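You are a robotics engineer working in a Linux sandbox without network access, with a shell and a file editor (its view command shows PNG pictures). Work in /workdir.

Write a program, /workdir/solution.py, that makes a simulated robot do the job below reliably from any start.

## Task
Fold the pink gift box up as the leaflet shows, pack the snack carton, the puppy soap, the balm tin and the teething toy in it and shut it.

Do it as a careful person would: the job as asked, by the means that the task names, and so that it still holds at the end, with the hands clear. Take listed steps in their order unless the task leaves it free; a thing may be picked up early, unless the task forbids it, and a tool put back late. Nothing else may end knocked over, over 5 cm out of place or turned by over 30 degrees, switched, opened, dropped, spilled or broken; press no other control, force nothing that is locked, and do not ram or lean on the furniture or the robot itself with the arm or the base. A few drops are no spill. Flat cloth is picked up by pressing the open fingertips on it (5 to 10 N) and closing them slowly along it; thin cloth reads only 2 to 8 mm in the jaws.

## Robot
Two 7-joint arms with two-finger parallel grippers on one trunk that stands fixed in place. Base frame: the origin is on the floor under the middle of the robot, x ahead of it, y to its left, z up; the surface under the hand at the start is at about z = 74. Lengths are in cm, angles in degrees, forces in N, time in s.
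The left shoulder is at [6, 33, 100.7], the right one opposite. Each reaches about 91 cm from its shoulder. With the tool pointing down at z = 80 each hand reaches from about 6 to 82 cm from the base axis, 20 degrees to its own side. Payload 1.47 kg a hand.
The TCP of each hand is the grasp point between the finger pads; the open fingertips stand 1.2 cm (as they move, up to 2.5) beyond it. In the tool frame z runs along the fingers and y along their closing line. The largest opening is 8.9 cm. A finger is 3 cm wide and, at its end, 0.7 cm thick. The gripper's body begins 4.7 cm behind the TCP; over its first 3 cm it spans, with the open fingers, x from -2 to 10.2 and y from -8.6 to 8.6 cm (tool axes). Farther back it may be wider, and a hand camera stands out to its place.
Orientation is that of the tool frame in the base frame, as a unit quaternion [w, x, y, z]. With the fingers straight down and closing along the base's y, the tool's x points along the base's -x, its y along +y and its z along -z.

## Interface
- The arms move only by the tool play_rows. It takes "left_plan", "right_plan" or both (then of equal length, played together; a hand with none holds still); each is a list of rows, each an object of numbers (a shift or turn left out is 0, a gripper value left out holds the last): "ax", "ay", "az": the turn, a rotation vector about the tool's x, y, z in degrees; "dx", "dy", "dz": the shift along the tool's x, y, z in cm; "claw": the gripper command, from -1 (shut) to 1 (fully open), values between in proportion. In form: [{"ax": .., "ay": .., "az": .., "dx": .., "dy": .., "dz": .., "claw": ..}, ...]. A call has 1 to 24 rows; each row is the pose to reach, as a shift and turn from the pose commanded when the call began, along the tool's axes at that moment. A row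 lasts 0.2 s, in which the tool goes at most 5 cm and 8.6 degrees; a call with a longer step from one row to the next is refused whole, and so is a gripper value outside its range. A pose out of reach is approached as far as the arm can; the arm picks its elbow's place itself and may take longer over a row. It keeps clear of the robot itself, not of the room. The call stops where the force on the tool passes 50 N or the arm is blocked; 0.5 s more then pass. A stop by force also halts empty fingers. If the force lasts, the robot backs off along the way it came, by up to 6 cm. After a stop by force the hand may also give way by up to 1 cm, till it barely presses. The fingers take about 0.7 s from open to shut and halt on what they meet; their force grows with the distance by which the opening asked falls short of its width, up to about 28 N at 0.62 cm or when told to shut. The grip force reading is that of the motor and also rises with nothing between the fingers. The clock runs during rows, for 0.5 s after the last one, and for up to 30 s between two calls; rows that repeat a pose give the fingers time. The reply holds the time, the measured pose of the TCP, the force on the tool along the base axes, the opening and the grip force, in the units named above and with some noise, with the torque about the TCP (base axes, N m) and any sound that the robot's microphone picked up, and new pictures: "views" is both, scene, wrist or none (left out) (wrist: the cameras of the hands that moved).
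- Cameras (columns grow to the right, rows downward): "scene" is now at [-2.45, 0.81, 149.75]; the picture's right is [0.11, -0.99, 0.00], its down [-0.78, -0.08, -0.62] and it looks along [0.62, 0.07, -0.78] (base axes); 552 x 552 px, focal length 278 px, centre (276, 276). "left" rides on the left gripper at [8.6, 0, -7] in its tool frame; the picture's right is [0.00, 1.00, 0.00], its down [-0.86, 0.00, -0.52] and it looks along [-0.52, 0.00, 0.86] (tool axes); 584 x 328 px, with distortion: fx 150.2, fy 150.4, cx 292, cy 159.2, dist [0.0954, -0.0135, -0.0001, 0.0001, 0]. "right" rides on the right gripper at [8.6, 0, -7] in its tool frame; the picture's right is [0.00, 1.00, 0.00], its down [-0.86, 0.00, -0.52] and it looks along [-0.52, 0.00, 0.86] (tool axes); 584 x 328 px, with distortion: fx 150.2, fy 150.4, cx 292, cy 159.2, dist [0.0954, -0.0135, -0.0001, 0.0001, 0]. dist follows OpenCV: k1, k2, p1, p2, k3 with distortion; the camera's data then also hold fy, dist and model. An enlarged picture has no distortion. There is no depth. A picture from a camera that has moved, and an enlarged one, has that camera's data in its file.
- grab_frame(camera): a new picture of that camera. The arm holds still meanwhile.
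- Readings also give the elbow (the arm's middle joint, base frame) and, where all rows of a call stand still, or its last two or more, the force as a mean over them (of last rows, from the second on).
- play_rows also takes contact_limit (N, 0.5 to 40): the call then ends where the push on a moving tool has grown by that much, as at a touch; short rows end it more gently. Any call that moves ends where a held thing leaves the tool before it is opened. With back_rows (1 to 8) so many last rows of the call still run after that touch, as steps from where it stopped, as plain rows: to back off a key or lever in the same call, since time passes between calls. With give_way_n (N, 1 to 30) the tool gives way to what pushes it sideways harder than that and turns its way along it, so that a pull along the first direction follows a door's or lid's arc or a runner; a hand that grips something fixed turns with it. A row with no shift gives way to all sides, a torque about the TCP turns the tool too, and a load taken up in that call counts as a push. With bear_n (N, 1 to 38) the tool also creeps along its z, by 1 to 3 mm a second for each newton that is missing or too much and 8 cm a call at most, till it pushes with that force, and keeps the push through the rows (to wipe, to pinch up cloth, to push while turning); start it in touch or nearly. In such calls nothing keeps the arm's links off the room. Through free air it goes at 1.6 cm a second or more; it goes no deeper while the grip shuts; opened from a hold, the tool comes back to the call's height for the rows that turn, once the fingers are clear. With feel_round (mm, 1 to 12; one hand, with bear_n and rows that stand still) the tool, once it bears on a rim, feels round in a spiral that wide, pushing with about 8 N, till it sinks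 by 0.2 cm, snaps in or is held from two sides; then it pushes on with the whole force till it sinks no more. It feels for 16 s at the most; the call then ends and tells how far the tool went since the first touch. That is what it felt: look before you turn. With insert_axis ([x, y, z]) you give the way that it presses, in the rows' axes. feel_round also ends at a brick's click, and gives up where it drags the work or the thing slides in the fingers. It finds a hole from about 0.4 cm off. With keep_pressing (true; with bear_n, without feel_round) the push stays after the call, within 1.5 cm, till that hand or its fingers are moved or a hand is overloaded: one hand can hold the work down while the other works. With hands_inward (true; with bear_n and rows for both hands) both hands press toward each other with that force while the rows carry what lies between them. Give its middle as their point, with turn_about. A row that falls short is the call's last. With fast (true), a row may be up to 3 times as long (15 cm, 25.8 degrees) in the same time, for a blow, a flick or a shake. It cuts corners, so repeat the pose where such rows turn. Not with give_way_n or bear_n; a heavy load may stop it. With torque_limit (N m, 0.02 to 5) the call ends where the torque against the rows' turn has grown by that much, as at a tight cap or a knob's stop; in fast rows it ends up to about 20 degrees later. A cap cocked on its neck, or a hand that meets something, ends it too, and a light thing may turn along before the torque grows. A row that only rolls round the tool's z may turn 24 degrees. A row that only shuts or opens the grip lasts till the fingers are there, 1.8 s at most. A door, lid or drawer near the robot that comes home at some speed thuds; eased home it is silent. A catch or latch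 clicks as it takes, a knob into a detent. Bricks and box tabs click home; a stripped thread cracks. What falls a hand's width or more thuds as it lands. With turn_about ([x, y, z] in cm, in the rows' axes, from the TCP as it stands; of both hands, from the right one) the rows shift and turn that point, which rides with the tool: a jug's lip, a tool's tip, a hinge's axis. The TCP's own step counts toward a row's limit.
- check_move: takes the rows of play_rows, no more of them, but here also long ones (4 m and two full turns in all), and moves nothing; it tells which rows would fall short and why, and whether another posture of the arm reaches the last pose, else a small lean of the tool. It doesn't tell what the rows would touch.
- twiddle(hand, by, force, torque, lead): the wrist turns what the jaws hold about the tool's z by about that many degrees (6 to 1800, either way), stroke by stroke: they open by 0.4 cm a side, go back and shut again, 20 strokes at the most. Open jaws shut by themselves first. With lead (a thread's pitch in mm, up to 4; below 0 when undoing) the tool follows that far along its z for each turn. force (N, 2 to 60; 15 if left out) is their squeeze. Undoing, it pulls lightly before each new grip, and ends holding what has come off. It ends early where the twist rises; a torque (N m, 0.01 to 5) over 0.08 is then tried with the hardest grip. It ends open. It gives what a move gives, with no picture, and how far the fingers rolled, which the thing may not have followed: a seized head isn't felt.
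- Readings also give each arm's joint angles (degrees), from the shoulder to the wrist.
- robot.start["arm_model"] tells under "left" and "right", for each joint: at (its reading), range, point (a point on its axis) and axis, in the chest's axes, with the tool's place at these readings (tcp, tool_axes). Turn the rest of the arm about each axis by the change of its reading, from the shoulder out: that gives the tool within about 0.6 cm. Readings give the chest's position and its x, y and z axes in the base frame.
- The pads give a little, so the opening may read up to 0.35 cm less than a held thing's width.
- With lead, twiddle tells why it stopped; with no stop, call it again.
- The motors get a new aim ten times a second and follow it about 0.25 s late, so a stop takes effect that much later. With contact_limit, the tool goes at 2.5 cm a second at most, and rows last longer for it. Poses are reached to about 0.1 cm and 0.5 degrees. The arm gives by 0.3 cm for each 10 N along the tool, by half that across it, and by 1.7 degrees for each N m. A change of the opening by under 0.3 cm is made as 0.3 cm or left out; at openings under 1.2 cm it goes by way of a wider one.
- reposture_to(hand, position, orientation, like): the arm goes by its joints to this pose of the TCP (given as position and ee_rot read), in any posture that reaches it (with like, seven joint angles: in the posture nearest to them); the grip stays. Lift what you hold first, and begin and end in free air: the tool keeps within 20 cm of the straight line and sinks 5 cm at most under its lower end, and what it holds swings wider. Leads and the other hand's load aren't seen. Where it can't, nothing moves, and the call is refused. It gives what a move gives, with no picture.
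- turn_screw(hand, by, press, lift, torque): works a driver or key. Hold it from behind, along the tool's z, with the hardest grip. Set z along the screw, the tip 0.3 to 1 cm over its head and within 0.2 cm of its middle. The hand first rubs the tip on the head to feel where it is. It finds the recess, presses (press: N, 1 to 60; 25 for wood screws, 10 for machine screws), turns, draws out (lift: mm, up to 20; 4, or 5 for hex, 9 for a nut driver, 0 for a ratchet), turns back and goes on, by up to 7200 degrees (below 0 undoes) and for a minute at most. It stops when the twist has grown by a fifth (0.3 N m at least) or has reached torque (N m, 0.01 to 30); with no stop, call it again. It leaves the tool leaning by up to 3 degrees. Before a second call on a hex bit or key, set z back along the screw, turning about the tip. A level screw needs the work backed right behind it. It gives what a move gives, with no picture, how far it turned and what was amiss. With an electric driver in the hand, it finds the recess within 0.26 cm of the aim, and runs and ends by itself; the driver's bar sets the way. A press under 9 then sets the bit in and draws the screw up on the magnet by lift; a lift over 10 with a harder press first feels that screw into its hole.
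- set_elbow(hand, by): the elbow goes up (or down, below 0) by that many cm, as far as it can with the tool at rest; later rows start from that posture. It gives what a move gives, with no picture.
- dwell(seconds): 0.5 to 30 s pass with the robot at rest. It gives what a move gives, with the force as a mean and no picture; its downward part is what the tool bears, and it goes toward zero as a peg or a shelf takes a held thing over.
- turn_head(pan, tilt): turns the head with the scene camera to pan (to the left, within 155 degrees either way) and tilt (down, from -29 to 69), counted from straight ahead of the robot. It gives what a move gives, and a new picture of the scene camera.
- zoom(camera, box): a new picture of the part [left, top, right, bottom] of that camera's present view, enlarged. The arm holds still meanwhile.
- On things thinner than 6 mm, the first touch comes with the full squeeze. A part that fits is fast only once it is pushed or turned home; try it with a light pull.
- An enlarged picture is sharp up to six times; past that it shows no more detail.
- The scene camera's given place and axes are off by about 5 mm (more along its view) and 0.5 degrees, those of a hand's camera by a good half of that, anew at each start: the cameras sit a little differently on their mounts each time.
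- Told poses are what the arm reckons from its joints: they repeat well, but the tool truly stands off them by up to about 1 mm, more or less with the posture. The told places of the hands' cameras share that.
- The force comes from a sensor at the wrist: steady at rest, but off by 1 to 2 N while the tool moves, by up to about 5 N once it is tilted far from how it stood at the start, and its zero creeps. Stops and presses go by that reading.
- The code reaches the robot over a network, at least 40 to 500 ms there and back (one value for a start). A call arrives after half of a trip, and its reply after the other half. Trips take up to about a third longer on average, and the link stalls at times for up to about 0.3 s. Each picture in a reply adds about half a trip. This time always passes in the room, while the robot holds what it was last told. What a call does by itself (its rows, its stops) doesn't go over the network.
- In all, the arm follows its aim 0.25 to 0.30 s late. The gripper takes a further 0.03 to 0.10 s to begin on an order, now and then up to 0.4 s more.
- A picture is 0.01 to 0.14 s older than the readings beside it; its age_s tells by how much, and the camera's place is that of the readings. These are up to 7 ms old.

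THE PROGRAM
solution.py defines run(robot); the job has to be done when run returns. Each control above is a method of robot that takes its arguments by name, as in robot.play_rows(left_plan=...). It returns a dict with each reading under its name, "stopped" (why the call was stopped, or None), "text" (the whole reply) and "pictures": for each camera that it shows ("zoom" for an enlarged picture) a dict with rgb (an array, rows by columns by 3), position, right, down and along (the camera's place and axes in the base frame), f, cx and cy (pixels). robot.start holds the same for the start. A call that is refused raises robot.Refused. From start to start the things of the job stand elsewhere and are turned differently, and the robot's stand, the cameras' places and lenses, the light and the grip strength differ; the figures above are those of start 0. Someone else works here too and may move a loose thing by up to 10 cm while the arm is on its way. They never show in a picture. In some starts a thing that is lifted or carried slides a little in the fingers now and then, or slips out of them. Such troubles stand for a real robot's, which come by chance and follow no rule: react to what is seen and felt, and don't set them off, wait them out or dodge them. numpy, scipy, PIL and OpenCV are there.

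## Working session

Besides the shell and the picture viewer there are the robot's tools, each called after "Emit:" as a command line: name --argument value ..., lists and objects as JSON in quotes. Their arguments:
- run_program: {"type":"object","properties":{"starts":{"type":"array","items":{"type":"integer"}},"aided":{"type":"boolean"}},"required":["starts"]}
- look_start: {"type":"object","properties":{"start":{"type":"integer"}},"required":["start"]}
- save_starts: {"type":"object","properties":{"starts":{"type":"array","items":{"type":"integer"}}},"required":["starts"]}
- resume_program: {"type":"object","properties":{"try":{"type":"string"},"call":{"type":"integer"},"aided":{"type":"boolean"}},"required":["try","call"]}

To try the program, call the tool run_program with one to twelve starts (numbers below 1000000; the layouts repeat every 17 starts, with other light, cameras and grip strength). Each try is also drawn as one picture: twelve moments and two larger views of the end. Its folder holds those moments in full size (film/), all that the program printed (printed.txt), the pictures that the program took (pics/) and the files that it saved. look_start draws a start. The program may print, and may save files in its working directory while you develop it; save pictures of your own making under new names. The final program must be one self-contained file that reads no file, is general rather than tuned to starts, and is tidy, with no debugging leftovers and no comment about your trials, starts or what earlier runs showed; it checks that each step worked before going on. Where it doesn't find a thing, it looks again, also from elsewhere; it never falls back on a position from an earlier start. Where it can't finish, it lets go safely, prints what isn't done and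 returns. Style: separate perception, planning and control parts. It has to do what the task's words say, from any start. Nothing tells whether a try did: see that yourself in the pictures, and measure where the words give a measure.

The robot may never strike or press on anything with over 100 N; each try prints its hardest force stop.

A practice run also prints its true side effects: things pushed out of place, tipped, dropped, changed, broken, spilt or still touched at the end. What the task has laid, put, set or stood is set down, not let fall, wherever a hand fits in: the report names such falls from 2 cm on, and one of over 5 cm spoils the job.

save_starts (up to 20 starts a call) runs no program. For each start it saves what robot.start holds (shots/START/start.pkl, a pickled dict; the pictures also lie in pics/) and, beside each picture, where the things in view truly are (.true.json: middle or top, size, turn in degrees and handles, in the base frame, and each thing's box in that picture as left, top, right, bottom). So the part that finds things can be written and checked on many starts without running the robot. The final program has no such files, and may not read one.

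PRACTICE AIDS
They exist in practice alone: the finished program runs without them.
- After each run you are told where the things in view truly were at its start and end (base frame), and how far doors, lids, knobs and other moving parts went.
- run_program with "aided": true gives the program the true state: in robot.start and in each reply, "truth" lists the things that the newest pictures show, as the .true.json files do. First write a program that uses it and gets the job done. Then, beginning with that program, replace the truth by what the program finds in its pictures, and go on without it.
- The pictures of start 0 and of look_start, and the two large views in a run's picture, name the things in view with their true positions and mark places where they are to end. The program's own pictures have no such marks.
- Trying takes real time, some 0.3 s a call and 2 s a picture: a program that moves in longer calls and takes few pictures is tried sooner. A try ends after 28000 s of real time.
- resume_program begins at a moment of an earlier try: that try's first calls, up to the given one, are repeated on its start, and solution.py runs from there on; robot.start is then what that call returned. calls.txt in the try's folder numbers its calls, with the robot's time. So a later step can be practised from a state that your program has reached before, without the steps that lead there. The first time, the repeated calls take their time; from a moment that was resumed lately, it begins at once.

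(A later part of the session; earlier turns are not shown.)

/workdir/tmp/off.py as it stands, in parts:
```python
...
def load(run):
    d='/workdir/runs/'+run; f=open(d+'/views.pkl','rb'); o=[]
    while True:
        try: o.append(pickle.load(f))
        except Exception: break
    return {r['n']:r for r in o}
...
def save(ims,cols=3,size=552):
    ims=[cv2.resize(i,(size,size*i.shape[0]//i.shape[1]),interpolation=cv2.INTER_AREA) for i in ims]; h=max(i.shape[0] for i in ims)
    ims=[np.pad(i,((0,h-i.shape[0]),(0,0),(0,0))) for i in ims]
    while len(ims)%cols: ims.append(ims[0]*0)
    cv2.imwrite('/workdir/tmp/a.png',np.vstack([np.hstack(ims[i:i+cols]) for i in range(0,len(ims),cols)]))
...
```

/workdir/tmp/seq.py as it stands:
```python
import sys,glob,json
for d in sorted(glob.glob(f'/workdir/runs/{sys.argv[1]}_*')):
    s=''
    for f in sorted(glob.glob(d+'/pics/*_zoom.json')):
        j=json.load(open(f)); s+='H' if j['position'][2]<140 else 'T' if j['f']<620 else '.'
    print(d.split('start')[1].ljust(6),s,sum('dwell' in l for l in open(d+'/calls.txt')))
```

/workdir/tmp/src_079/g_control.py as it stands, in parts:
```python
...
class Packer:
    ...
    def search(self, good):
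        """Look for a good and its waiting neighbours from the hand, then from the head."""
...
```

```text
truly, at the end (base frame, cm): pink gift box middle [52.6, 13.7, 74.1], turned -93.0 degrees; snack carton middle [54.5, 10.2, 75.3], turned -4.0 degrees; pink gift box inside top [53.0, 13.7, 74.3], turned -93.0 degrees; puppy soap middle [56.4, 17.2, 75.2], turned -94.0 degrees; balm tin middle [51.8, 18.1, 75.2], turned -118.0 degrees; teething toy middle [49.0, 11.3, 75.2], turned -93.0 degrees; pink gift box left wall top middle [53.0, 22.2, 79.9], turned to 94.3 degrees (shut 90.0, open 0.0); pink gift box left front ear middle [49.7, 22.4, 76.9], turned to 89.5 degrees (shut 90.0, open 0.0); pink gift box left lid wing middle [52.9, 21.4, 77.8], turned to 91.7 degrees (shut 90.0, open 0.0); pink gift box left outer wall middle [53.0, 22.6, 77.1], turned to 89.6 degrees (shut 90.0, open 0.0); pink gift box left inner wall middle [53.0, 21.9, 77.0], turned to 85.8 degrees (shut 90.0, open 0.0); pink gift box right wall top middle [52.2, 5.2, 79.9], turned to 93.9 degrees (shut 90.0, open 0.0); pink gift box left back ear middle [56.2, 22.1, 76.9], turned to 89.5 degrees (shut 90.0, open 0.0); pink gift box right outer wall middle [52.2, 4.9, 77.1], turned to 89.6 degrees (shut 90.0, open 0.0); pink gift box right front ear middle [48.9, 5.4, 76.9], turned to 89.5 degrees (shut 90.0, open 0.0); pink gift box right inner wall middle [52.2, 5.6, 77.1], turned to 86.2 degrees (shut 90.0, open 0.0)
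truly, parts that move: pink gift box right front ear turns from 90 (shut) to 0 (open) degrees: -0 at the start, -49.7 to 151.3 on the way, 89.5 at the end; pink gift box front wall turns from 90 (shut) to 0 (open) degrees: 0 at the start, -0.1 to 152.2 on the way, 89.4 at the end; pink gift box left front ear turns from 90 (shut) to 0 (open) degrees: -0 at the start, -49.7 to 151.3 on the way, 89.5 at the end; pink gift box right outer wall turns from 90 (shut) to 0 (open) degrees: -0 at the start, -0 to 90.5 on the way, 89.6 at the end; pink gift box right wall top turns from 90 (shut) to 0 (open) degrees: 0 at the start, -0.4 to 126 on the way, 93.9 at the end; pink gift box right inner wall turns from 90 (shut) to 0 (open) degrees: 0 at the start, 0 to 109.8 on the way, 86.2 at the end; pink gift box left outer wall turns from 90 (shut) to 0 (open) degrees: -0 at the start, -0 to 90.4 on the way, 89.6 at the end; pink gift box left wall top turns from 90 (shut) to 0 (open) degrees: 0 at the start, 0 to 129 on the way, 94.3 at the end
The gift box is folded, packed and shut.

start 7018: the program ran to its end; ended at 848 s after 373 calls; force stops 0; side effects: none; picture: runs/079_start7018/film.png
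truly, at the start (base frame, cm): pink gift box middle [57.8, 22.8, 74.1], turned -108.0 degrees; snack carton middle [66.6, -18.4, 75.8], turned -127.0 degrees; pink gift box inside top [58.2, 22.7, 74.3], turned -108.0 degrees; puppy soap middle [74.4, -19.4, 75.7], turned -120.0 degrees; balm tin middle [63.3, -11.2, 75.7], turned -124.0 degrees; teething toy middle [55.9, -10.7, 75.7], turned -119.0 degrees; pink gift box right front ear middle [46.1, 14.9, 74.1], turned to -0.0 degrees (shut 90.0, open 0.0); pink gift box front wall middle [49.4, 25.5, 74.1], turned to 0.0 degrees (shut 90.0, open 0.0); pink gift box right outer wall middle [54.2, 11.6, 74.1], turned to -0.0 degrees (shut 90.0, open 0.0); pink gift box right wall top middle [53.2, 8.5, 74.1], turned to 0.0 degrees (shut 90.0, open 0.0); pink gift box right inner wall middle [52.2, 5.5, 74.1], turned to 0.0 degrees (shut 90.0, open 0.0); pink gift box right back ear middle [62.6, 9.5, 74.1], turned to 0.0 degrees (shut 90.0, open 0.0); pink gift box left front ear middle [53.0, 36.0, 74.1], turned to -0.0 degrees (shut 90.0, open 0.0); pink gift box back wall middle [66.2, 20.1, 74.1], turned to -0.0 degrees (shut 90.0, open 0.0); pink gift box left outer wall middle [61.4, 34.0, 74.1], turned to -0.0 degrees (shut 90.0, open 0.0); pink gift box left wall top middle [62.4, 37.0, 74.1], turned to 0.0 degrees (shut 90.0, open 0.0)
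truly, at the end (base frame, cm): pink gift box middle [47.9, 14.0, 74.1], turned -92.0 degrees; snack carton middle [50.0, 10.3, 75.3], turned -3.0 degrees; pink gift box inside top [48.3, 14.0, 74.3], turned -92.0 degrees; puppy soap middle [51.6, 17.5, 75.2], turned -95.0 degrees; balm tin middle [47.1, 18.5, 75.2], turned -109.0 degrees; teething toy middle [44.4, 11.6, 75.2], turned -93.0 degrees; pink gift box left wall top middle [48.3, 22.5, 79.9], turned to 94.5 degrees (shut 90.0, open 0.0); pink gift box left front ear middle [45.0, 22.6, 76.9], turned to 89.5 degrees (shut 90.0, open 0.0); pink gift box left outer wall middle [48.3, 22.8, 77.1], turned to 89.6 degrees (shut 90.0, open 0.0); pink gift box left lid wing middle [48.2, 21.6, 77.7], turned to 92.0 degrees (shut 90.0, open 0.0); pink gift box left inner wall middle [48.3, 22.2, 77.0], turned to 85.7 degrees (shut 90.0, open 0.0); pink gift box right wall top middle [47.5, 5.5, 79.9], turned to 93.8 degrees (shut 90.0, open 0.0); pink gift box left back ear middle [51.5, 22.4, 76.9], turned to 89.5 degrees (shut 90.0, open 0.0); pink gift box right outer wall middle [47.5, 5.1, 77.1], turned to 89.6 degrees (shut 90.0, open 0.0); pink gift box right front ear middle [44.2, 5.6, 76.9], turned to 89.5 degrees (shut 90.0, open 0.0); pink gift box right inner wall middle [47.6, 5.8, 77.1], turned to 86.2 degrees (shut 90.0, open 0.0)
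truly, parts that move: pink gift box right front ear turns from 90 (shut) to 0 (open) degrees: -0 at the start, -49.8 to 151.8 on the way, 89.5 at the end; pink gift box front wall turns from 90 (shut) to 0 (open) degrees: 0 at the start, -0.2 to 152.2 on the way, 89.5 at the end; pink gift box right outer wall turns from 90 (shut) to 0 (open) degrees: -0 at the start, -0 to 90.5 on the way, 89.6 at the end; pink gift box right wall top turns from 90 (shut) to 0 (open) degrees: 0 at the start, -0.4 to 128.2 on the way, 93.8 at the end; pink gift box right inner wall turns from 90 (shut) to 0 (open) degrees: 0 at the start, 0 to 109.3 on the way, 86.2 at the end; pink gift box right back ear turns from 90 (shut) to 0 (open) degrees: 0 at the start, -35.4 to 149.2 on the way, 89.5 at the end; pink gift box left front ear turns from 90 (shut) to 0 (open) degrees: -0 at the start, -49.8 to 154.2 on the way, 89.5 at the end; pink gift box back wall turns from 90 (shut) to 0 (open) degrees: -0 at the start, -0.9 to 149.9 on the way, 90.8 at the end
The gift box is folded, packed and shut.

start 7019: the program ran to its end; ended at 889 s after 398 calls; force stops 0; side effects: none; picture: runs/079_start7019/film.png
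truly, at the start (base frame, cm): pink gift box middle [57.6, 15.4, 74.1], turned -3.0 degrees; snack carton middle [76.7, -15.9, 75.8], turned -86.0 degrees; pink gift box inside top [57.7, 15.8, 74.3], turned -3.0 degrees; puppy soap middle [83.2, -11.5, 75.7], turned -79.0 degrees; balm tin middle [69.5, -12.7, 75.7], turned -83.0 degrees; teething toy middle [63.6, -17.2, 75.7], turned -78.0 degrees; pink gift box left wall top middle [42.7, 16.2, 74.1], turned to -0.0 degrees (shut 90.0, open 0.0); pink gift box left outer wall middle [45.9, 16.0, 74.1], turned to -0.0 degrees (shut 90.0, open 0.0); pink gift box left inner wall middle [39.5, 16.3, 74.1], turned to -0.0 degrees (shut 90.0, open 0.0); pink gift box left back ear middle [47.0, 24.6, 74.1], turned to 0.0 degrees (shut 90.0, open 0.0); pink gift box left front ear middle [46.1, 7.3, 74.1], turned to -0.0 degrees (shut 90.0, open 0.0); gift goods board middle [73.5, -14.7, 74.6], turned -83.0 degrees; pink gift box back wall middle [58.1, 24.2, 74.1], turned to -0.0 degrees (shut 90.0, open 0.0); pink gift box front wall middle [57.2, 6.6, 74.1], turned to 0.0 degrees (shut 90.0, open 0.0); pink gift box left lid wing middle [48.7, 33.4, 74.1], turned to 0.0 degrees (shut 90.0, open 0.0); pink gift box lid middle [58.5, 32.8, 74.1], turned to -0.0 degrees (shut 90.0, open 0.0)
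truly, at the end (base frame, cm): pink gift box middle [47.6, 14.0, 74.1], turned -93.0 degrees; snack carton middle [49.6, 10.0, 75.3], turned 177.0 degrees; pink gift box inside top [48.0, 13.9, 74.3], turned -93.0 degrees; balm tin middle [46.7, 18.2, 75.2], turned -62.0 degrees; teething toy middle [44.0, 11.4, 75.2], turned 87.0 degrees; pink gift box left wall top middle [48.1, 22.5, 79.9], turned to 94.3 degrees (shut 90.0, open 0.0); pink gift box left front ear middle [44.7, 22.6, 76.9], turned to 89.5 degrees (shut 90.0, open 0.0); pink gift box left lid wing middle [47.9, 21.6, 77.8], turned to 92.0 degrees (shut 90.0, open 0.0); pink gift box left outer wall middle [48.1, 22.8, 77.1], turned to 89.6 degrees (shut 90.0, open 0.0); pink gift box left inner wall middle [48.0, 22.1, 77.0], turned to 85.8 degrees (shut 90.0, open 0.0); pink gift box right wall top middle [47.2, 5.4, 79.9], turned to 93.7 degrees (shut 90.0, open 0.0); pink gift box left back ear middle [51.3, 22.3, 76.9], turned to 89.5 degrees (shut 90.0, open 0.0); pink gift box right outer wall middle [47.2, 5.1, 77.1], turned to 89.6 degrees (shut 90.0, open 0.0); pink gift box right front ear middle [43.9, 5.6, 76.9], turned to 89.5 degrees (shut 90.0, open 0.0); pink gift box right inner wall middle [47.2, 5.8, 77.1], turned to 86.2 degrees (shut 90.0, open 0.0); pink gift box right lid wing middle [47.1, 6.3, 77.8], turned to 91.7 degrees (shut 90.0, open 0.0)
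truly, parts that move: pink gift box left wall top turns from 90 (shut) to 0 (open) degrees: -0 at the start, -0 to 127.7 on the way, 94.3 at the end; pink gift box left outer wall turns from 90 (shut) to 0 (open) degrees: -0 at the start, -0 to 90.4 on the way, 89.6 at the end; pink gift box left inner wall turns from 90 (shut) to 0 (open) degrees: -0 at the start, -0 to 110 on the way, 85.8 at the end; pink gift box left back ear turns from 90 (shut) to 0 (open) degrees: 0 at the start, -36.9 to 149.2 on the way, 89.5 at the end; pink gift box left front ear turns from 90 (shut) to 0 (open) degrees: -0 at the start, -50.2 to 153.1 on the way, 89.5 at the end; pink gift box back wall turns from 90 (shut) to 0 (open) degrees: -0 at the start, -0.8 to 150.3 on the way, 91 at the end; pink gift box front wall turns from 90 (shut) to 0 (open) degrees: 0 at the start, -0.1 to 152.3 on the way, 89.4 at the end; pink gift box left lid wing turns from 90 (shut) to 0 (open) degrees: 0 at the start, 0 to 172 on the way, 92 at the end
The gift box is folded, packed and shut.

start 7020: the program ran to its end; ended at 903 s after 387 calls; force stops 0; side effects: none; picture: runs/079_start7020/film.png
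truly, at the start (base frame, cm): pink gift box middle [58.9, 27.9, 74.1], turned -104.0 degrees; snack carton middle [58.5, -15.0, 75.8], turned -108.0 degrees; pink gift box inside top [59.3, 27.8, 74.3], turned -104.0 degrees; puppy soap middle [66.1, -13.4, 75.7], turned -101.0 degrees; balm tin middle [52.9, -9.4, 75.7], turned -105.0 degrees; teething toy middle [45.8, -11.3, 75.7], turned -100.0 degrees; gift goods board middle [55.9, -12.8, 74.6], turned -105.0 degrees; pink gift box right inner wall middle [54.6, 10.3, 74.1], turned to 0.0 degrees (shut 90.0, open 0.0); pink gift box right front ear middle [47.8, 19.2, 74.1], turned to -0.0 degrees (shut 90.0, open 0.0); pink gift box right wall top middle [55.3, 13.3, 74.1], turned to 0.0 degrees (shut 90.0, open 0.0); pink gift box front wall middle [50.3, 30.0, 74.1], turned to 0.0 degrees (shut 90.0, open 0.0); pink gift box right outer wall middle [56.1, 16.5, 74.1], turned to -0.0 degrees (shut 90.0, open 0.0); pink gift box right back ear middle [64.7, 15.1, 74.1], turned to 0.0 degrees (shut 90.0, open 0.0); pink gift box left front ear middle [53.1, 40.7, 74.1], turned to -0.0 degrees (shut 90.0, open 0.0); pink gift box back wall middle [67.4, 25.8, 74.1], turned to -0.0 degrees (shut 90.0, open 0.0); pink gift box left outer wall middle [61.6, 39.3, 74.1], turned to -0.0 degrees (shut 90.0, open 0.0)
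truly, at the end (base frame, cm): pink gift box middle [47.8, 20.8, 74.1], turned -93.0 degrees; snack carton middle [49.9, 17.2, 75.3], turned -2.0 degrees; pink gift box inside top [48.2, 20.7, 74.3], turned -93.0 degrees; puppy soap middle [51.5, 24.0, 75.2], turned -95.0 degrees; balm tin middle [47.0, 25.0, 75.2], turned -96.0 degrees; teething toy middle [44.4, 18.3, 75.2], turned -92.0 degrees; pink gift box left wall top middle [48.2, 29.3, 79.9], turned to 94.3 degrees (shut 90.0, open 0.0); pink gift box left front ear middle [44.9, 29.4, 77.0], turned to 89.5 degrees (shut 90.0, open 0.0); pink gift box left outer wall middle [48.2, 29.6, 77.1], turned to 89.6 degrees (shut 90.0, open 0.0); pink gift box left lid wing middle [48.1, 28.4, 77.7], turned to 92.3 degrees (shut 90.0, open 0.0); pink gift box left inner wall middle [48.2, 28.9, 77.0], turned to 85.8 degrees (shut 90.0, open 0.0); gift goods board middle [56.0, -12.7, 74.6], turned -105.0 degrees; pink gift box right wall top middle [47.4, 12.3, 79.9], turned to 93.8 degrees (shut 90.0, open 0.0); pink gift box left back ear middle [51.4, 29.1, 76.9], turned to 89.5 degrees (shut 90.0, open 0.0); pink gift box right outer wall middle [47.4, 11.9, 77.1], turned to 89.6 degrees (shut 90.0, open 0.0); pink gift box right front ear middle [44.1, 12.4, 77.0], turned to 89.5 degrees (shut 90.0, open 0.0)
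truly, parts that move: pink gift box right inner wall turns from 90 (shut) to 0 (open) degrees: 0 at the start, 0 to 110.2 on the way, 86.3 at the end; pink gift box right front ear turns from 90 (shut) to 0 (open) degrees: -0 at the start, -51 to 151.3 on the way, 89.5 at the end; pink gift box right wall top turns from 90 (shut) to 0 (open) degrees: 0 at the start, -0.4 to 126.8 on the way, 93.8 at the end; pink gift box front wall turns from 90 (shut) to 0 (open) degrees: 0 at the start, -0.1 to 152.5 on the way, 89.3 at the end; pink gift box right outer wall turns from 90 (shut) to 0 (open) degrees: -0 at the start, -0 to 90.5 on the way, 89.6 at the end; pink gift box right back ear turns from 90 (shut) to 0 (open) degrees: 0 at the start, -39.1 to 147.3 on the way, 89.5 at the end; pink gift box left front ear turns from 90 (shut) to 0 (open) degrees: -0 at the start, -51 to 154 on the way, 89.5 at the end; pink gift box back wall turns from 90 (shut) to 0 (open) degrees: -0 at the start, -0.8 to 150.8 on the way, 91.1 at the end
The gift box is folded, packed and shut.

start 7021: the program ran to its end; ended at 960 s after 381 calls; force stops 0; side effects: none; picture: runs/079_start7021/film.png
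truly, at the start (base frame, cm): pink gift box middle [60.6, 31.4, 74.1], turned -80.0 degrees; snack carton middle [70.1, -13.2, 75.8], turned 137.0 degrees; pink gift box inside top [61.0, 31.4, 74.3], turned -80.0 degrees; puppy soap middle [68.3, -20.8, 75.7], turned 144.0 degrees; balm tin middle [77.6, -10.6, 75.7], turned 140.0 degrees; teething toy middle [78.9, -3.3, 75.7], turned 145.0 degrees; gift goods board middle [73.2, -11.8, 74.6], turned 140.0 degrees; pink gift box right front ear middle [54.0, 18.9, 74.1], turned to -0.0 degrees (shut 90.0, open 0.0); pink gift box front wall middle [52.0, 29.8, 74.1], turned to 0.0 degrees (shut 90.0, open 0.0); pink gift box right outer wall middle [62.6, 19.8, 74.1], turned to -0.0 degrees (shut 90.0, open 0.0); pink gift box right wall top middle [63.2, 16.6, 74.1], turned to 0.0 degrees (shut 90.0, open 0.0); pink gift box right inner wall middle [63.8, 13.5, 74.1], turned to 0.0 degrees (shut 90.0, open 0.0); pink gift box left front ear middle [50.1, 40.8, 74.1], turned to -0.0 degrees (shut 90.0, open 0.0); pink gift box right back ear middle [71.1, 21.9, 74.1], turned to 0.0 degrees (shut 90.0, open 0.0); pink gift box left outer wall middle [58.6, 42.9, 74.1], turned to -0.0 degrees (shut 90.0, open 0.0)
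truly, at the end (base frame, cm): pink gift box middle [53.2, 14.1, 74.1], turned -91.0 degrees; snack carton middle [55.2, 10.2, 75.3], turned 179.0 degrees; pink gift box inside top [53.6, 14.1, 74.3], turned -91.0 degrees; puppy soap middle [56.4, 17.4, 75.2], turned 88.0 degrees; teething toy middle [49.6, 11.2, 75.2], turned 90.0 degrees; pink gift box left wall top middle [53.4, 22.6, 79.9], turned to 94.4 degrees (shut 90.0, open 0.0); pink gift box left front ear middle [50.1, 22.6, 77.0], turned to 89.5 degrees (shut 90.0, open 0.0); pink gift box left outer wall middle [53.4, 22.9, 77.1], turned to 89.6 degrees (shut 90.0, open 0.0); pink gift box left inner wall middle [53.4, 22.3, 77.0], turned to 85.7 degrees (shut 90.0, open 0.0); pink gift box right wall top middle [53.1, 5.6, 79.9], turned to 93.7 degrees (shut 90.0, open 0.0); pink gift box left back ear middle [56.6, 22.5, 76.9], turned to 89.5 degrees (shut 90.0, open 0.0); pink gift box right outer wall middle [53.1, 5.2, 77.1], turned to 89.6 degrees (shut 90.0, open 0.0); pink gift box right front ear middle [49.7, 5.6, 77.0], turned to 89.5 degrees (shut 90.0, open 0.0); pink gift box right lid wing middle [52.9, 6.5, 78.0], turned to 92.2 degrees (shut 90.0, open 0.0); pink gift box right inner wall middle [53.1, 5.9, 77.1], turned to 86.2 degrees (shut 90.0, open 0.0); pink gift box right back ear middle [56.3, 5.5, 76.9], turned to 89.5 degrees (shut 90.0, open 0.0)
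truly, parts that move: pink gift box right front ear turns from 90 (shut) to 0 (open) degrees: -0 at the start, -44 to 151.9 on the way, 89.5 at the end; pink gift box front wall turns from 90 (shut) to 0 (open) degrees: 0 at the start, -0.2 to 150.6 on the way, 89.3 at the end; pink gift box right outer wall turns from 90 (shut) to 0 (open) degrees: -0 at the start, -0 to 90.5 on the way, 89.6 at the end; pink gift box right wall top turns from 90 (shut) to 0 (open) degrees: 0 at the start, -0.3 to 126.6 on the way, 93.7 at the end; pink gift box right inner wall turns from 90 (shut) to 0 (open) degrees: 0 at the start, 0 to 109.6 on the way, 86.2 at the end; pink gift box left front ear turns from 90 (shut) to 0 (open) degrees: -0 at the start, -44 to 152.1 on the way, 89.5 at the end; pink gift box right back ear turns from 90 (shut) to 0 (open) degrees: 0 at the start, -37.7 to 147.9 on the way, 89.5 at the end; pink gift box left outer wall turns from 90 (shut) to 0 (open) degrees: -0 at the start, -0 to 90.4 on the way, 89.6 at the end
The gift box is folded, packed and shut.

start 7037: the program ran to its end; ended at 1074 s after 391 calls; force stops 0; side effects: none; picture: runs/079_start7037/film.png
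truly, at the start (base frame, cm): pink gift box middle [58.9, 27.9, 74.1], turned -104.0 degrees; snack carton middle [58.5, -15.0, 75.8], turned -108.0 degrees; pink gift box inside top [59.2, 27.8, 74.3], turned -104.0 degrees; puppy soap middle [66.1, -13.4, 75.7], turned -101.0 degrees; balm tin middle [52.9, -9.3, 75.7], turned -105.0 degrees; teething toy middle [45.8, -11.3, 75.7], turned -100.0 degrees; pink gift box right front ear middle [47.8, 19.2, 74.1], turned to -0.0 degrees (shut 90.0, open 0.0); pink gift box front wall middle [50.3, 30.0, 74.1], turned to 0.0 degrees (shut 90.0, open 0.0); pink gift box right outer wall middle [56.1, 16.5, 74.1], turned to -0.0 degrees (shut 90.0, open 0.0); pink gift box right wall top middle [55.3, 13.4, 74.1], turned to 0.0 degrees (shut 90.0, open 0.0); gift goods board middle [56.0, -12.7, 74.6], turned -105.0 degrees; pink gift box right inner wall middle [54.6, 10.3, 74.1], turned to 0.0 degrees (shut 90.0, open 0.0); pink gift box right back ear middle [64.7, 15.1, 74.1], turned to 0.0 degrees (shut 90.0, open 0.0); pink gift box back wall middle [67.4, 25.9, 74.1], turned to -0.0 degrees (shut 90.0, open 0.0); pink gift box left front ear middle [53.0, 40.8, 74.1], turned to -0.0 degrees (shut 90.0, open 0.0); pink gift box left outer wall middle [61.6, 39.4, 74.1], turned to -0.0 degrees (shut 90.0, open 0.0)
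truly, at the end (base frame, cm): pink gift box middle [48.1, 21.3, 74.1], turned -94.0 degrees; snack carton middle [50.1, 17.2, 75.3], turned -4.0 degrees; pink gift box inside top [48.5, 21.3, 74.3], turned -94.0 degrees; puppy soap middle [52.0, 24.4, 75.2], turned -94.0 degrees; balm tin middle [47.5, 25.6, 75.2], turned -98.0 degrees; teething toy middle [44.9, 18.7, 75.2], turned -93.0 degrees; pink gift box left wall top middle [48.6, 29.8, 79.9], turned to 94.5 degrees (shut 90.0, open 0.0); pink gift box left front ear middle [45.3, 30.0, 76.9], turned to 89.5 degrees (shut 90.0, open 0.0); pink gift box left lid wing middle [48.5, 28.9, 77.8], turned to 92.6 degrees (shut 90.0, open 0.0); pink gift box left outer wall middle [48.7, 30.1, 77.1], turned to 89.6 degrees (shut 90.0, open 0.0); pink gift box left inner wall middle [48.6, 29.5, 77.0], turned to 85.6 degrees (shut 90.0, open 0.0); pink gift box right wall top middle [47.6, 12.8, 79.9], turned to 93.7 degrees (shut 90.0, open 0.0); gift goods board middle [56.0, -12.8, 74.6], turned -105.0 degrees; pink gift box left back ear middle [51.9, 29.6, 76.9], turned to 89.5 degrees (shut 90.0, open 0.0); pink gift box right outer wall middle [47.6, 12.5, 77.1], turned to 89.6 degrees (shut 90.0, open 0.0); pink gift box right front ear middle [44.3, 13.0, 76.9], turned to 89.5 degrees (shut 90.0, open 0.0)
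truly, parts that move: pink gift box right front ear turns from 90 (shut) to 0 (open) degrees: -0 at the start, -46.5 to 151.9 on the way, 89.5 at the end; pink gift box front wall turns from 90 (shut) to 0 (open) degrees: 0 at the start, -0.1 to 151.3 on the way, 89.4 at the end; pink gift box right outer wall turns from 90 (shut) to 0 (open) degrees: -0 at the start, -0 to 90.5 on the way, 89.6 at the end; pink gift box right wall top turns from 90 (shut) to 0 (open) degrees: 0 at the start, -0.4 to 126.5 on the way, 93.7 at the end; pink gift box right inner wall turns from 90 (shut) to 0 (open) degrees: 0 at the start, 0 to 109.8 on the way, 86.2 at the end; pink gift box right back ear turns from 90 (shut) to 0 (open) degrees: 0 at the start, -39.6 to 147.1 on the way, 89.5 at the end; pink gift box back wall turns from 90 (shut) to 0 (open) degrees: -0 at the start, -0.7 to 151 on the way, 91 at the end; pink gift box left front ear turns from 90 (shut) to 0 (open) degrees: -0 at the start, -46.5 to 153.9 on the way, 89.5 at the end
The gift box is folded, packed and shut.

start 7054: the program ran to its end; ended at 838 s after 372 calls; force stops 0; side effects: none; picture: runs/079_start7054/film.png
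truly, at the start (base frame, cm): pink gift box middle [58.9, 27.9, 74.1], turned -104.0 degrees; snack carton middle [58.5, -15.0, 75.8], turned -108.0 degrees; pink gift box inside top [59.2, 27.8, 74.3], turned -104.0 degrees; puppy soap middle [66.1, -13.4, 75.7], turned -101.0 degrees; balm tin middle [52.9, -9.3, 75.7], turned -105.0 degrees; teething toy middle [45.8, -11.3, 75.7], turned -100.0 degrees; pink gift box front wall middle [50.3, 30.0, 74.1], turned to 0.0 degrees (shut 90.0, open 0.0); pink gift box left outer wall middle [61.6, 39.4, 74.1], turned to -0.0 degrees (shut 90.0, open 0.0); pink gift box left front ear middle [53.0, 40.8, 74.1], turned to -0.0 degrees (shut 90.0, open 0.0); pink gift box left wall top middle [62.4, 42.5, 74.1], turned to 0.0 degrees (shut 90.0, open 0.0); pink gift box back wall middle [67.4, 25.9, 74.1], turned to -0.0 degrees (shut 90.0, open 0.0); pink gift box left back ear middle [69.9, 36.7, 74.1], turned to 0.0 degrees (shut 90.0, open 0.0); pink gift box left inner wall middle [63.1, 45.6, 74.1], turned to 0.0 degrees (shut 90.0, open 0.0); gift goods board middle [56.0, -12.7, 74.6], turned -105.0 degrees; pink gift box right outer wall middle [56.1, 16.5, 74.1], turned to -0.0 degrees (shut 90.0, open 0.0); pink gift box right front ear middle [47.8, 19.2, 74.1], turned to -0.0 degrees (shut 90.0, open 0.0)
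truly, at the end (base frame, cm): pink gift box middle [48.0, 22.2, 74.1], turned -92.0 degrees; snack carton middle [50.1, 18.5, 75.3], turned -2.0 degrees; pink gift box inside top [48.4, 22.2, 74.3], turned -92.0 degrees; puppy soap middle [51.8, 25.6, 75.2], turned -93.0 degrees; balm tin middle [47.2, 26.5, 75.2], turned -95.0 degrees; teething toy middle [44.9, 19.6, 75.2], turned -92.0 degrees; pink gift box left wall top middle [48.3, 30.7, 79.9], turned to 94.5 degrees (shut 90.0, open 0.0); pink gift box left front ear middle [45.0, 30.8, 76.9], turned to 89.5 degrees (shut 90.0, open 0.0); pink gift box left lid wing middle [48.2, 29.8, 77.9], turned to 91.8 degrees (shut 90.0, open 0.0); pink gift box left outer wall middle [48.3, 31.0, 77.1], turned to 89.6 degrees (shut 90.0, open 0.0); pink gift box left inner wall middle [48.3, 30.4, 77.0], turned to 85.7 degrees (shut 90.0, open 0.0); pink gift box right wall top middle [47.7, 13.7, 79.9], turned to 93.8 degrees (shut 90.0, open 0.0); gift goods board middle [56.0, -12.8, 74.6], turned -105.0 degrees; pink gift box left back ear middle [51.6, 30.6, 76.9], turned to 89.5 degrees (shut 90.0, open 0.0); pink gift box right outer wall middle [47.7, 13.4, 77.1], turned to 89.6 degrees (shut 90.0, open 0.0); pink gift box right front ear middle [44.4, 13.8, 76.9], turned to 89.5 degrees (shut 90.0, open 0.0)
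truly, parts that move: pink gift box front wall turns from 90 (shut) to 0 (open) degrees: 0 at the start, -0.1 to 152.5 on the way, 89.4 at the end; pink gift box left outer wall turns from 90 (shut) to 0 (open) degrees: -0 at the start, -0 to 90.5 on the way, 89.6 at the end; pink gift box left front ear turns from 90 (shut) to 0 (open) degrees: -0 at the start, -50.7 to 151.3 on the way, 89.5 at the end; pink gift box left wall top turns from 90 (shut) to 0 (open) degrees: 0 at the start, 0 to 127.9 on the way, 94.5 at the end; pink gift box back wall turns from 90 (shut) to 0 (open) degrees: -0 at the start, -0.7 to 151.7 on the way, 91 at the end; pink gift box left back ear turns from 90 (shut) to 0 (open) degrees: 0 at the start, -42.3 to 150.3 on the way, 89.5 at the end; pink gift box left inner wall turns from 90 (shut) to 0 (open) degrees: 0 at the start, 0 to 109.3 on the way, 85.7 at the end; pink gift box right outer wall turns from 90 (shut) to 0 (open) degrees: -0 at the start, -0 to 90.5 on the way, 89.6 at the end
The gift box is folded, packed and shut.
```

```bash
cd /workdir && cmp solution.py tmp/solution_079.py && wc -l solution.py && ls && python3 tmp/seq.py 079; cat tmp/sheet2.py; cat tmp/odd.py; cat tmp/sheet.py
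```

```text
1967 solution.py
__pycache__
dev
m
mk
pics
runs
shots
solution.py
src
start0
tmp
7012   T.T.....HHH.T.......................HHH.HHHH.HHHH.HHHH.H........H 11
7013   T.T.....HHH.T.......................HHH.HHHHH.HHHH.HHHH.H........H 11
7014   T.T.......HHH.T.......................HHH.HHHH.HHHH.HHHH.H........H 11
7015   T.T.....HHH.T.......................HHH.HHHH.HHHH.HHHHHHH.H........H 11
7016   T.T.....HHH.T.......................HHH.HH...HH.HHHH.HHHH.H...........H 11
7017   T.T.....HHH.T.......................HHH.HHHH.HHHH.HHHH.H........H 11
7018   T.T.....HHH.T.......................HHH.HHHH.HHHH.HHHH.H........H 11
7019   T.T............HHH.T.......................HHH.HHHH.HHHH.HHHH.H........H 11
7020   T.T.....HHH.T..........................HHH.HHHH.HHHH.HHHH.H........H 11
7021   T.T.....HHH.T.......................HHH.HHHH.HHHH.HHHH.H........H 11
7037   T.T.....HHH.T...T.....................HHH.HHHH.HHHH.HHHH.H........HH.H 11
7054   T.T.....HHH.T.......................HHH.HHHH.HHHH.HHHH.H........H 11
import sys,glob,os
from PIL import Image, ImageDraw
run=sys.argv[1]; out=sys.argv[2]
fs=sorted(glob.glob(f'runs/{run}/pics/*_zoom.png'))
if len(sys.argv)>3: fs=fs[int(sys.argv[3]):int(sys.argv[4])]
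W=150; cols=11; rows=(len(fs)+cols-1)//cols
S=Image.new('RGB',(W*cols,W*rows))
for i,f in enumerate(fs):
    im=Image.open(f).convert('RGB'); im.thumbnail((W,W)); ImageDraw.Draw(im).text((3,3),os.path.basename(f)[:3],fill=(0,0,255))
    S.paste(im,(W*(i%cols),W*(i//cols)))
S.save(out)
import sys,glob,json,re,os
from PIL import Image, ImageDraw
rows=[]
for r in sys.argv[1:]:
  for d in sorted(glob.glob(f'/workdir/runs/{r}*')):
    s=''; fs=sorted(glob.glob(d+'/pics/*_zoom.json'))
    for f in fs:
        j=json.load(open(f)); s+='H' if j['position'][2]<140 else 'T' if j['f']<620 else '.'
    m=re.search(r'\.{15,}(H.*H)\.{4,}',s)
    if not m: continue
    a=m.start(1)
    for k in re.finditer(r'(?:[HT]|\.\.+)+',m[1]):
        if len(k[0])>(3 if k.start()==0 else 4):
            idx=list(range(a+k.start()+(k.start()>0),a+k.end()+1))
            for i in range(0,len(idx),8): rows.append([(d.split('start')[1],fs[n][:-4]+'png') for n in idx[i:i+8]])
W,H=200,113
S=Image.new('RGB',(W*8,H*len(rows)))
for y,row in enumerate(rows):
    for x,(n,f) in enumerate(row):
        im=Image.open(f).convert('RGB'); im.thumbnail((W,H)); ImageDraw.Draw(im).text((3,3),n+'/'+os.path.basename(f)[:3],fill=(0,0,255)); S.paste(im,(W*x,H*y))
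S.save('/workdir/tmp/s.png')
import sys,glob,os
from PIL import Image, ImageDraw
run=sys.argv[1]; n0=int(sys.argv[2]); out=sys.argv[3]
fs=sorted(glob.glob(f'runs/{run}/pics/*_zoom.png'))[-n0:]
W=260; cols=6; rows=(len(fs)+cols-1)//cols
S=Image.new('RGB',(W*cols,W*rows))
for i,f in enumerate(fs):
    im=Image.open(f).convert('RGB'); im.thumbnail((W,W)); ImageDraw.Draw(im).text((3,3),os.path.basename(f)[:3],fill=(255,255,0))
    S.paste(im,(W*(i%cols),W*(i//cols)))
S.save(out)
```

```bash
cd /workdir && python3 tmp/odd.py 079; ls -d runs/079*; ls runs/$(ls runs | grep ^079 | head -1); for d in runs/079*/; do echo "== $d"; cat $d/printed.txt; done
```

```text
runs/079_start7012
runs/079_start7013
runs/079_start7014
runs/079_start7015
runs/079_start7016
runs/079_start7017
runs/079_start7018
runs/079_start7019
runs/079_start7020
runs/079_start7021
runs/079_start7037
runs/079_start7054
calls.txt
film
film.png
pics
printed.txt
solution.py
== runs/079_start7012/
The gift box is folded, packed and shut.
== runs/079_start7013/
The gift box is folded, packed and shut.
== runs/079_start7014/
The gift box is folded, packed and shut.
== runs/079_start7015/
The gift box is folded, packed and shut.
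== runs/079_start7016/
The gift box is folded, packed and shut.
== runs/079_start7017/
The gift box is folded, packed and shut.
== runs/079_start7018/
The gift box is folded, packed and shut.
== runs/079_start7019/
The gift box is folded, packed and shut.
== runs/079_start7020/
The gift box is folded, packed and shut.
== runs/079_start7021/
The gift box is folded, packed and shut.
== runs/079_start7037/
The gift box is folded, packed and shut.
== runs/079_start7054/
The gift box is folded, packed and shut.
```

View /workdir/tmp/s.png

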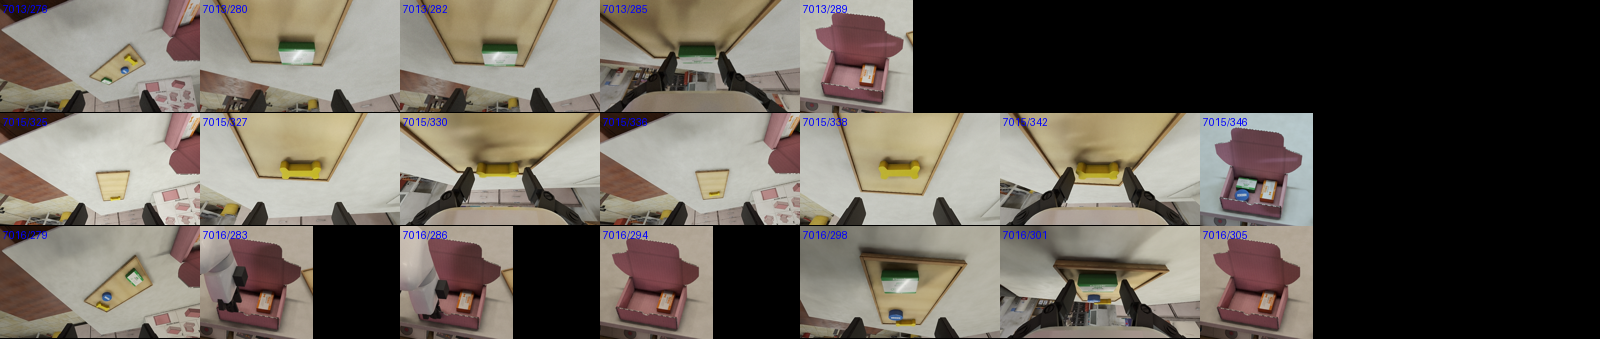

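```bash
cd /workdir && sed -n 326,348p runs/079_start7015/calls.txt | cut -c1-220; echo; sed -n 276,300p runs/079_start7016/calls.txt | cut -c1-220; grep -n -i "leav\|slip\|thud" runs/079_*/calls.txt | cut -c1-220 | head -30; cat tmp/row.py
```

```text
326 719.0 s play_rows
327 720.5 s play_rows
328 721.8 s play_rows
329 730.4 s dwell
330 732.5 s play_rows
331 732.6 s zoom
332 733.5 s play_rows
333 735.1 s play_rows
334 736.0 s play_rows
335 738.2 s play_rows
336 739.9 s reposture_to
337 741.4 s play_rows
338 743.6 s play_rows
339 743.6 s zoom
340 747.3 s play_rows
341 748.7 s play_rows
342 750.1 s play_rows
343 750.1 s zoom
344 752.6 s reposture_to
345 753.9 s play_rows
346 759.4 s play_rows
347 761.0 s play_rows
348 762.4 s play_rows

276 645.1 s zoom
277 646.3 s play_rows
278 649.0 s play_rows
279 649.1 s zoom
280 650.8 s play_rows
281 652.1 s play_rows
282 655.4 s play_rows
283 655.6 s zoom
284 660.0 s play_rows
285 665.6 s play_rows
286 667.1 s play_rows
287 669.0 s play_rows
288 670.6 s play_rows
289 671.9 s play_rows
290 673.2 s play_rows
291 673.3 s zoom
292 674.7 s play_rows
293 678.1 s play_rows
294 678.4 s zoom
295 680.6 s reposture_to
296 681.8 s play_rows
297 683.5 s play_rows
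298 683.7 s zoom
299 685.3 s play_rows
300 688.0 s play_rows
import sys
from PIL import Image, ImageDraw
W=int(sys.argv[1]); cols=int(sys.argv[2]); fs=sys.argv[3:]
rows=(len(fs)+cols-1)//cols
S=Image.new('RGB',(W*cols,W*rows))
for i,f in enumerate(fs):
    im=Image.open(f).convert('RGB'); im.thumbnail((W,W)); ImageDraw.Draw(im).text((3,3),f[5:],fill=(0,0,255))
    S.paste(im,(W*(i%cols),W*(i//cols)))
S.save('tmp/s.png')
```

```bash
cd /workdir && cat > tmp/endsheet.py <<'E'
import sys,glob,json,re,os
from PIL import Image, ImageDraw
tiles=[]
for d in sorted(glob.glob(f'/workdir/runs/{sys.argv[1]}*')):
    s=''; fs=sorted(glob.glob(d+'/pics/*_zoom.json'))
    for f in fs:
        j=json.load(open(f)); s+='H' if j['position'][2]<140 else 'T' if j['f']<620 else '.'
    m=re.search(r'\.{15,}(H.*?)\.H\.{4,}',s)
    a=m.end(1)
    last=s.rindex('.')
    tiles+= [(d.split('start')[1],fs[i][:-4]+'png') for i in (a,last,len(fs)-1)]
W=270; cols=6
S=Image.new('RGB',(W*cols,W*((len(tiles)+cols-1)//cols)))
for i,(n,f) in enumerate(tiles):
    im=Image.open(f).convert('RGB'); im.thumbnail((W,W)); ImageDraw.Draw(im).text((3,3),n+'/'+os.path.basename(f)[:3],fill=(0,0,255)); S.paste(im,(W*(i%cols),W*(i//cols)))
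S.save('/workdir/tmp/e.png')
E
python3 tmp/endsheet.py 079
```

```text
(no output)
```

View /workdir/tmp/e.png

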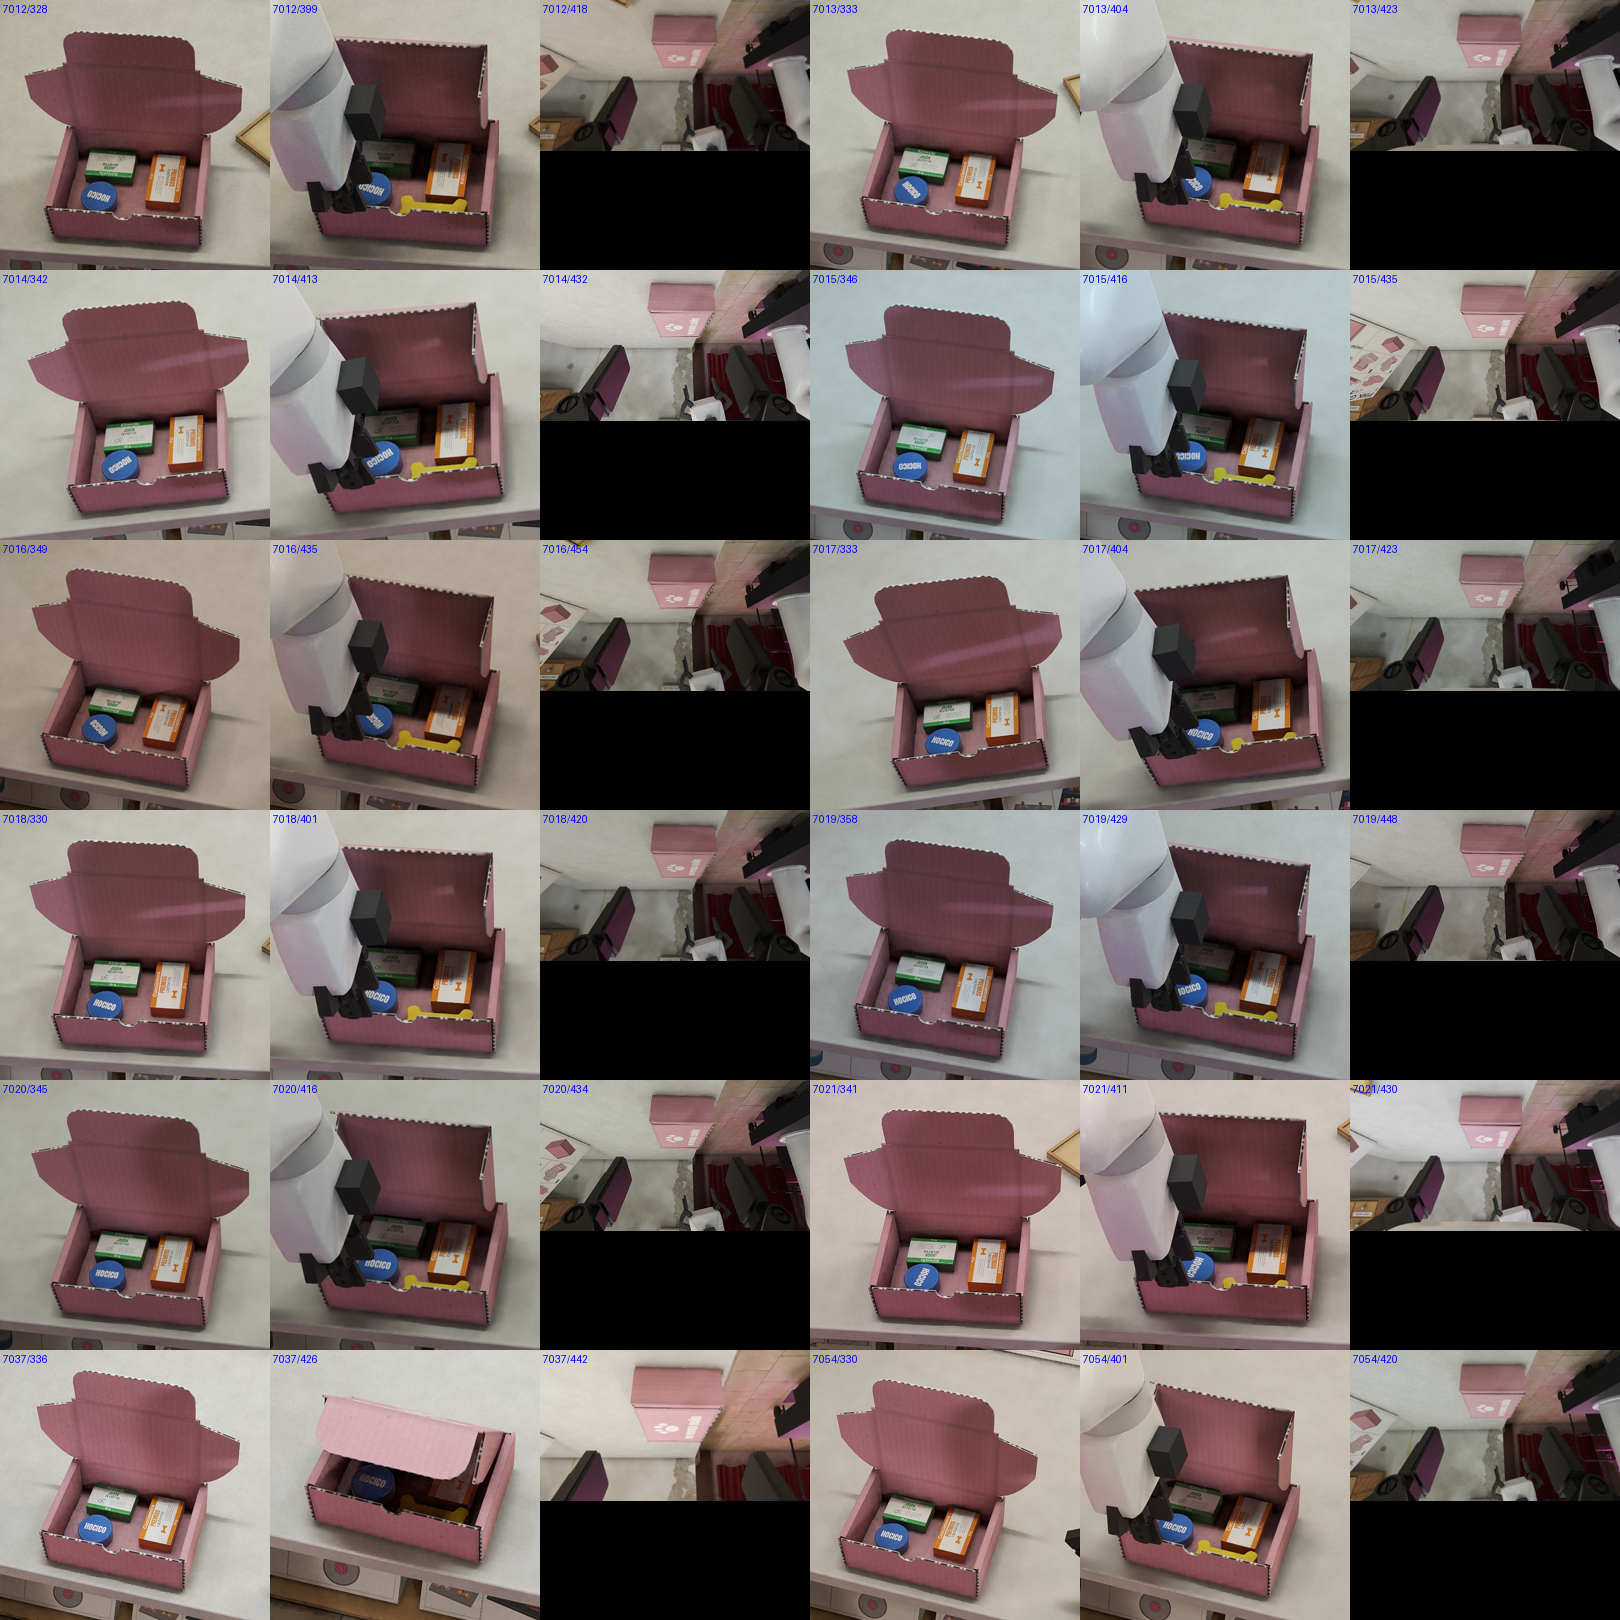

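```bash
cd /workdir && ls runs/079_start7037/film; ls runs/079_start7037/pics | grep png | tail -8; python3 tmp/row.py 520 3 $(ls runs/079_start7037/pics/*_zoom.png | tail -6)
```

```text
00_0s.png
01_41s.png
02_73s.png
03_114s.png
04_182s.png
05_235s.png
06_340s.png
07_434s.png
08_606s.png
09_834s.png
10_925s.png
11_1074s.png
379_zoom.png
390_zoom.png
400_zoom.png
407_zoom.png
421_zoom.png
422_zoom.png
426_zoom.png
442_zoom.png
```

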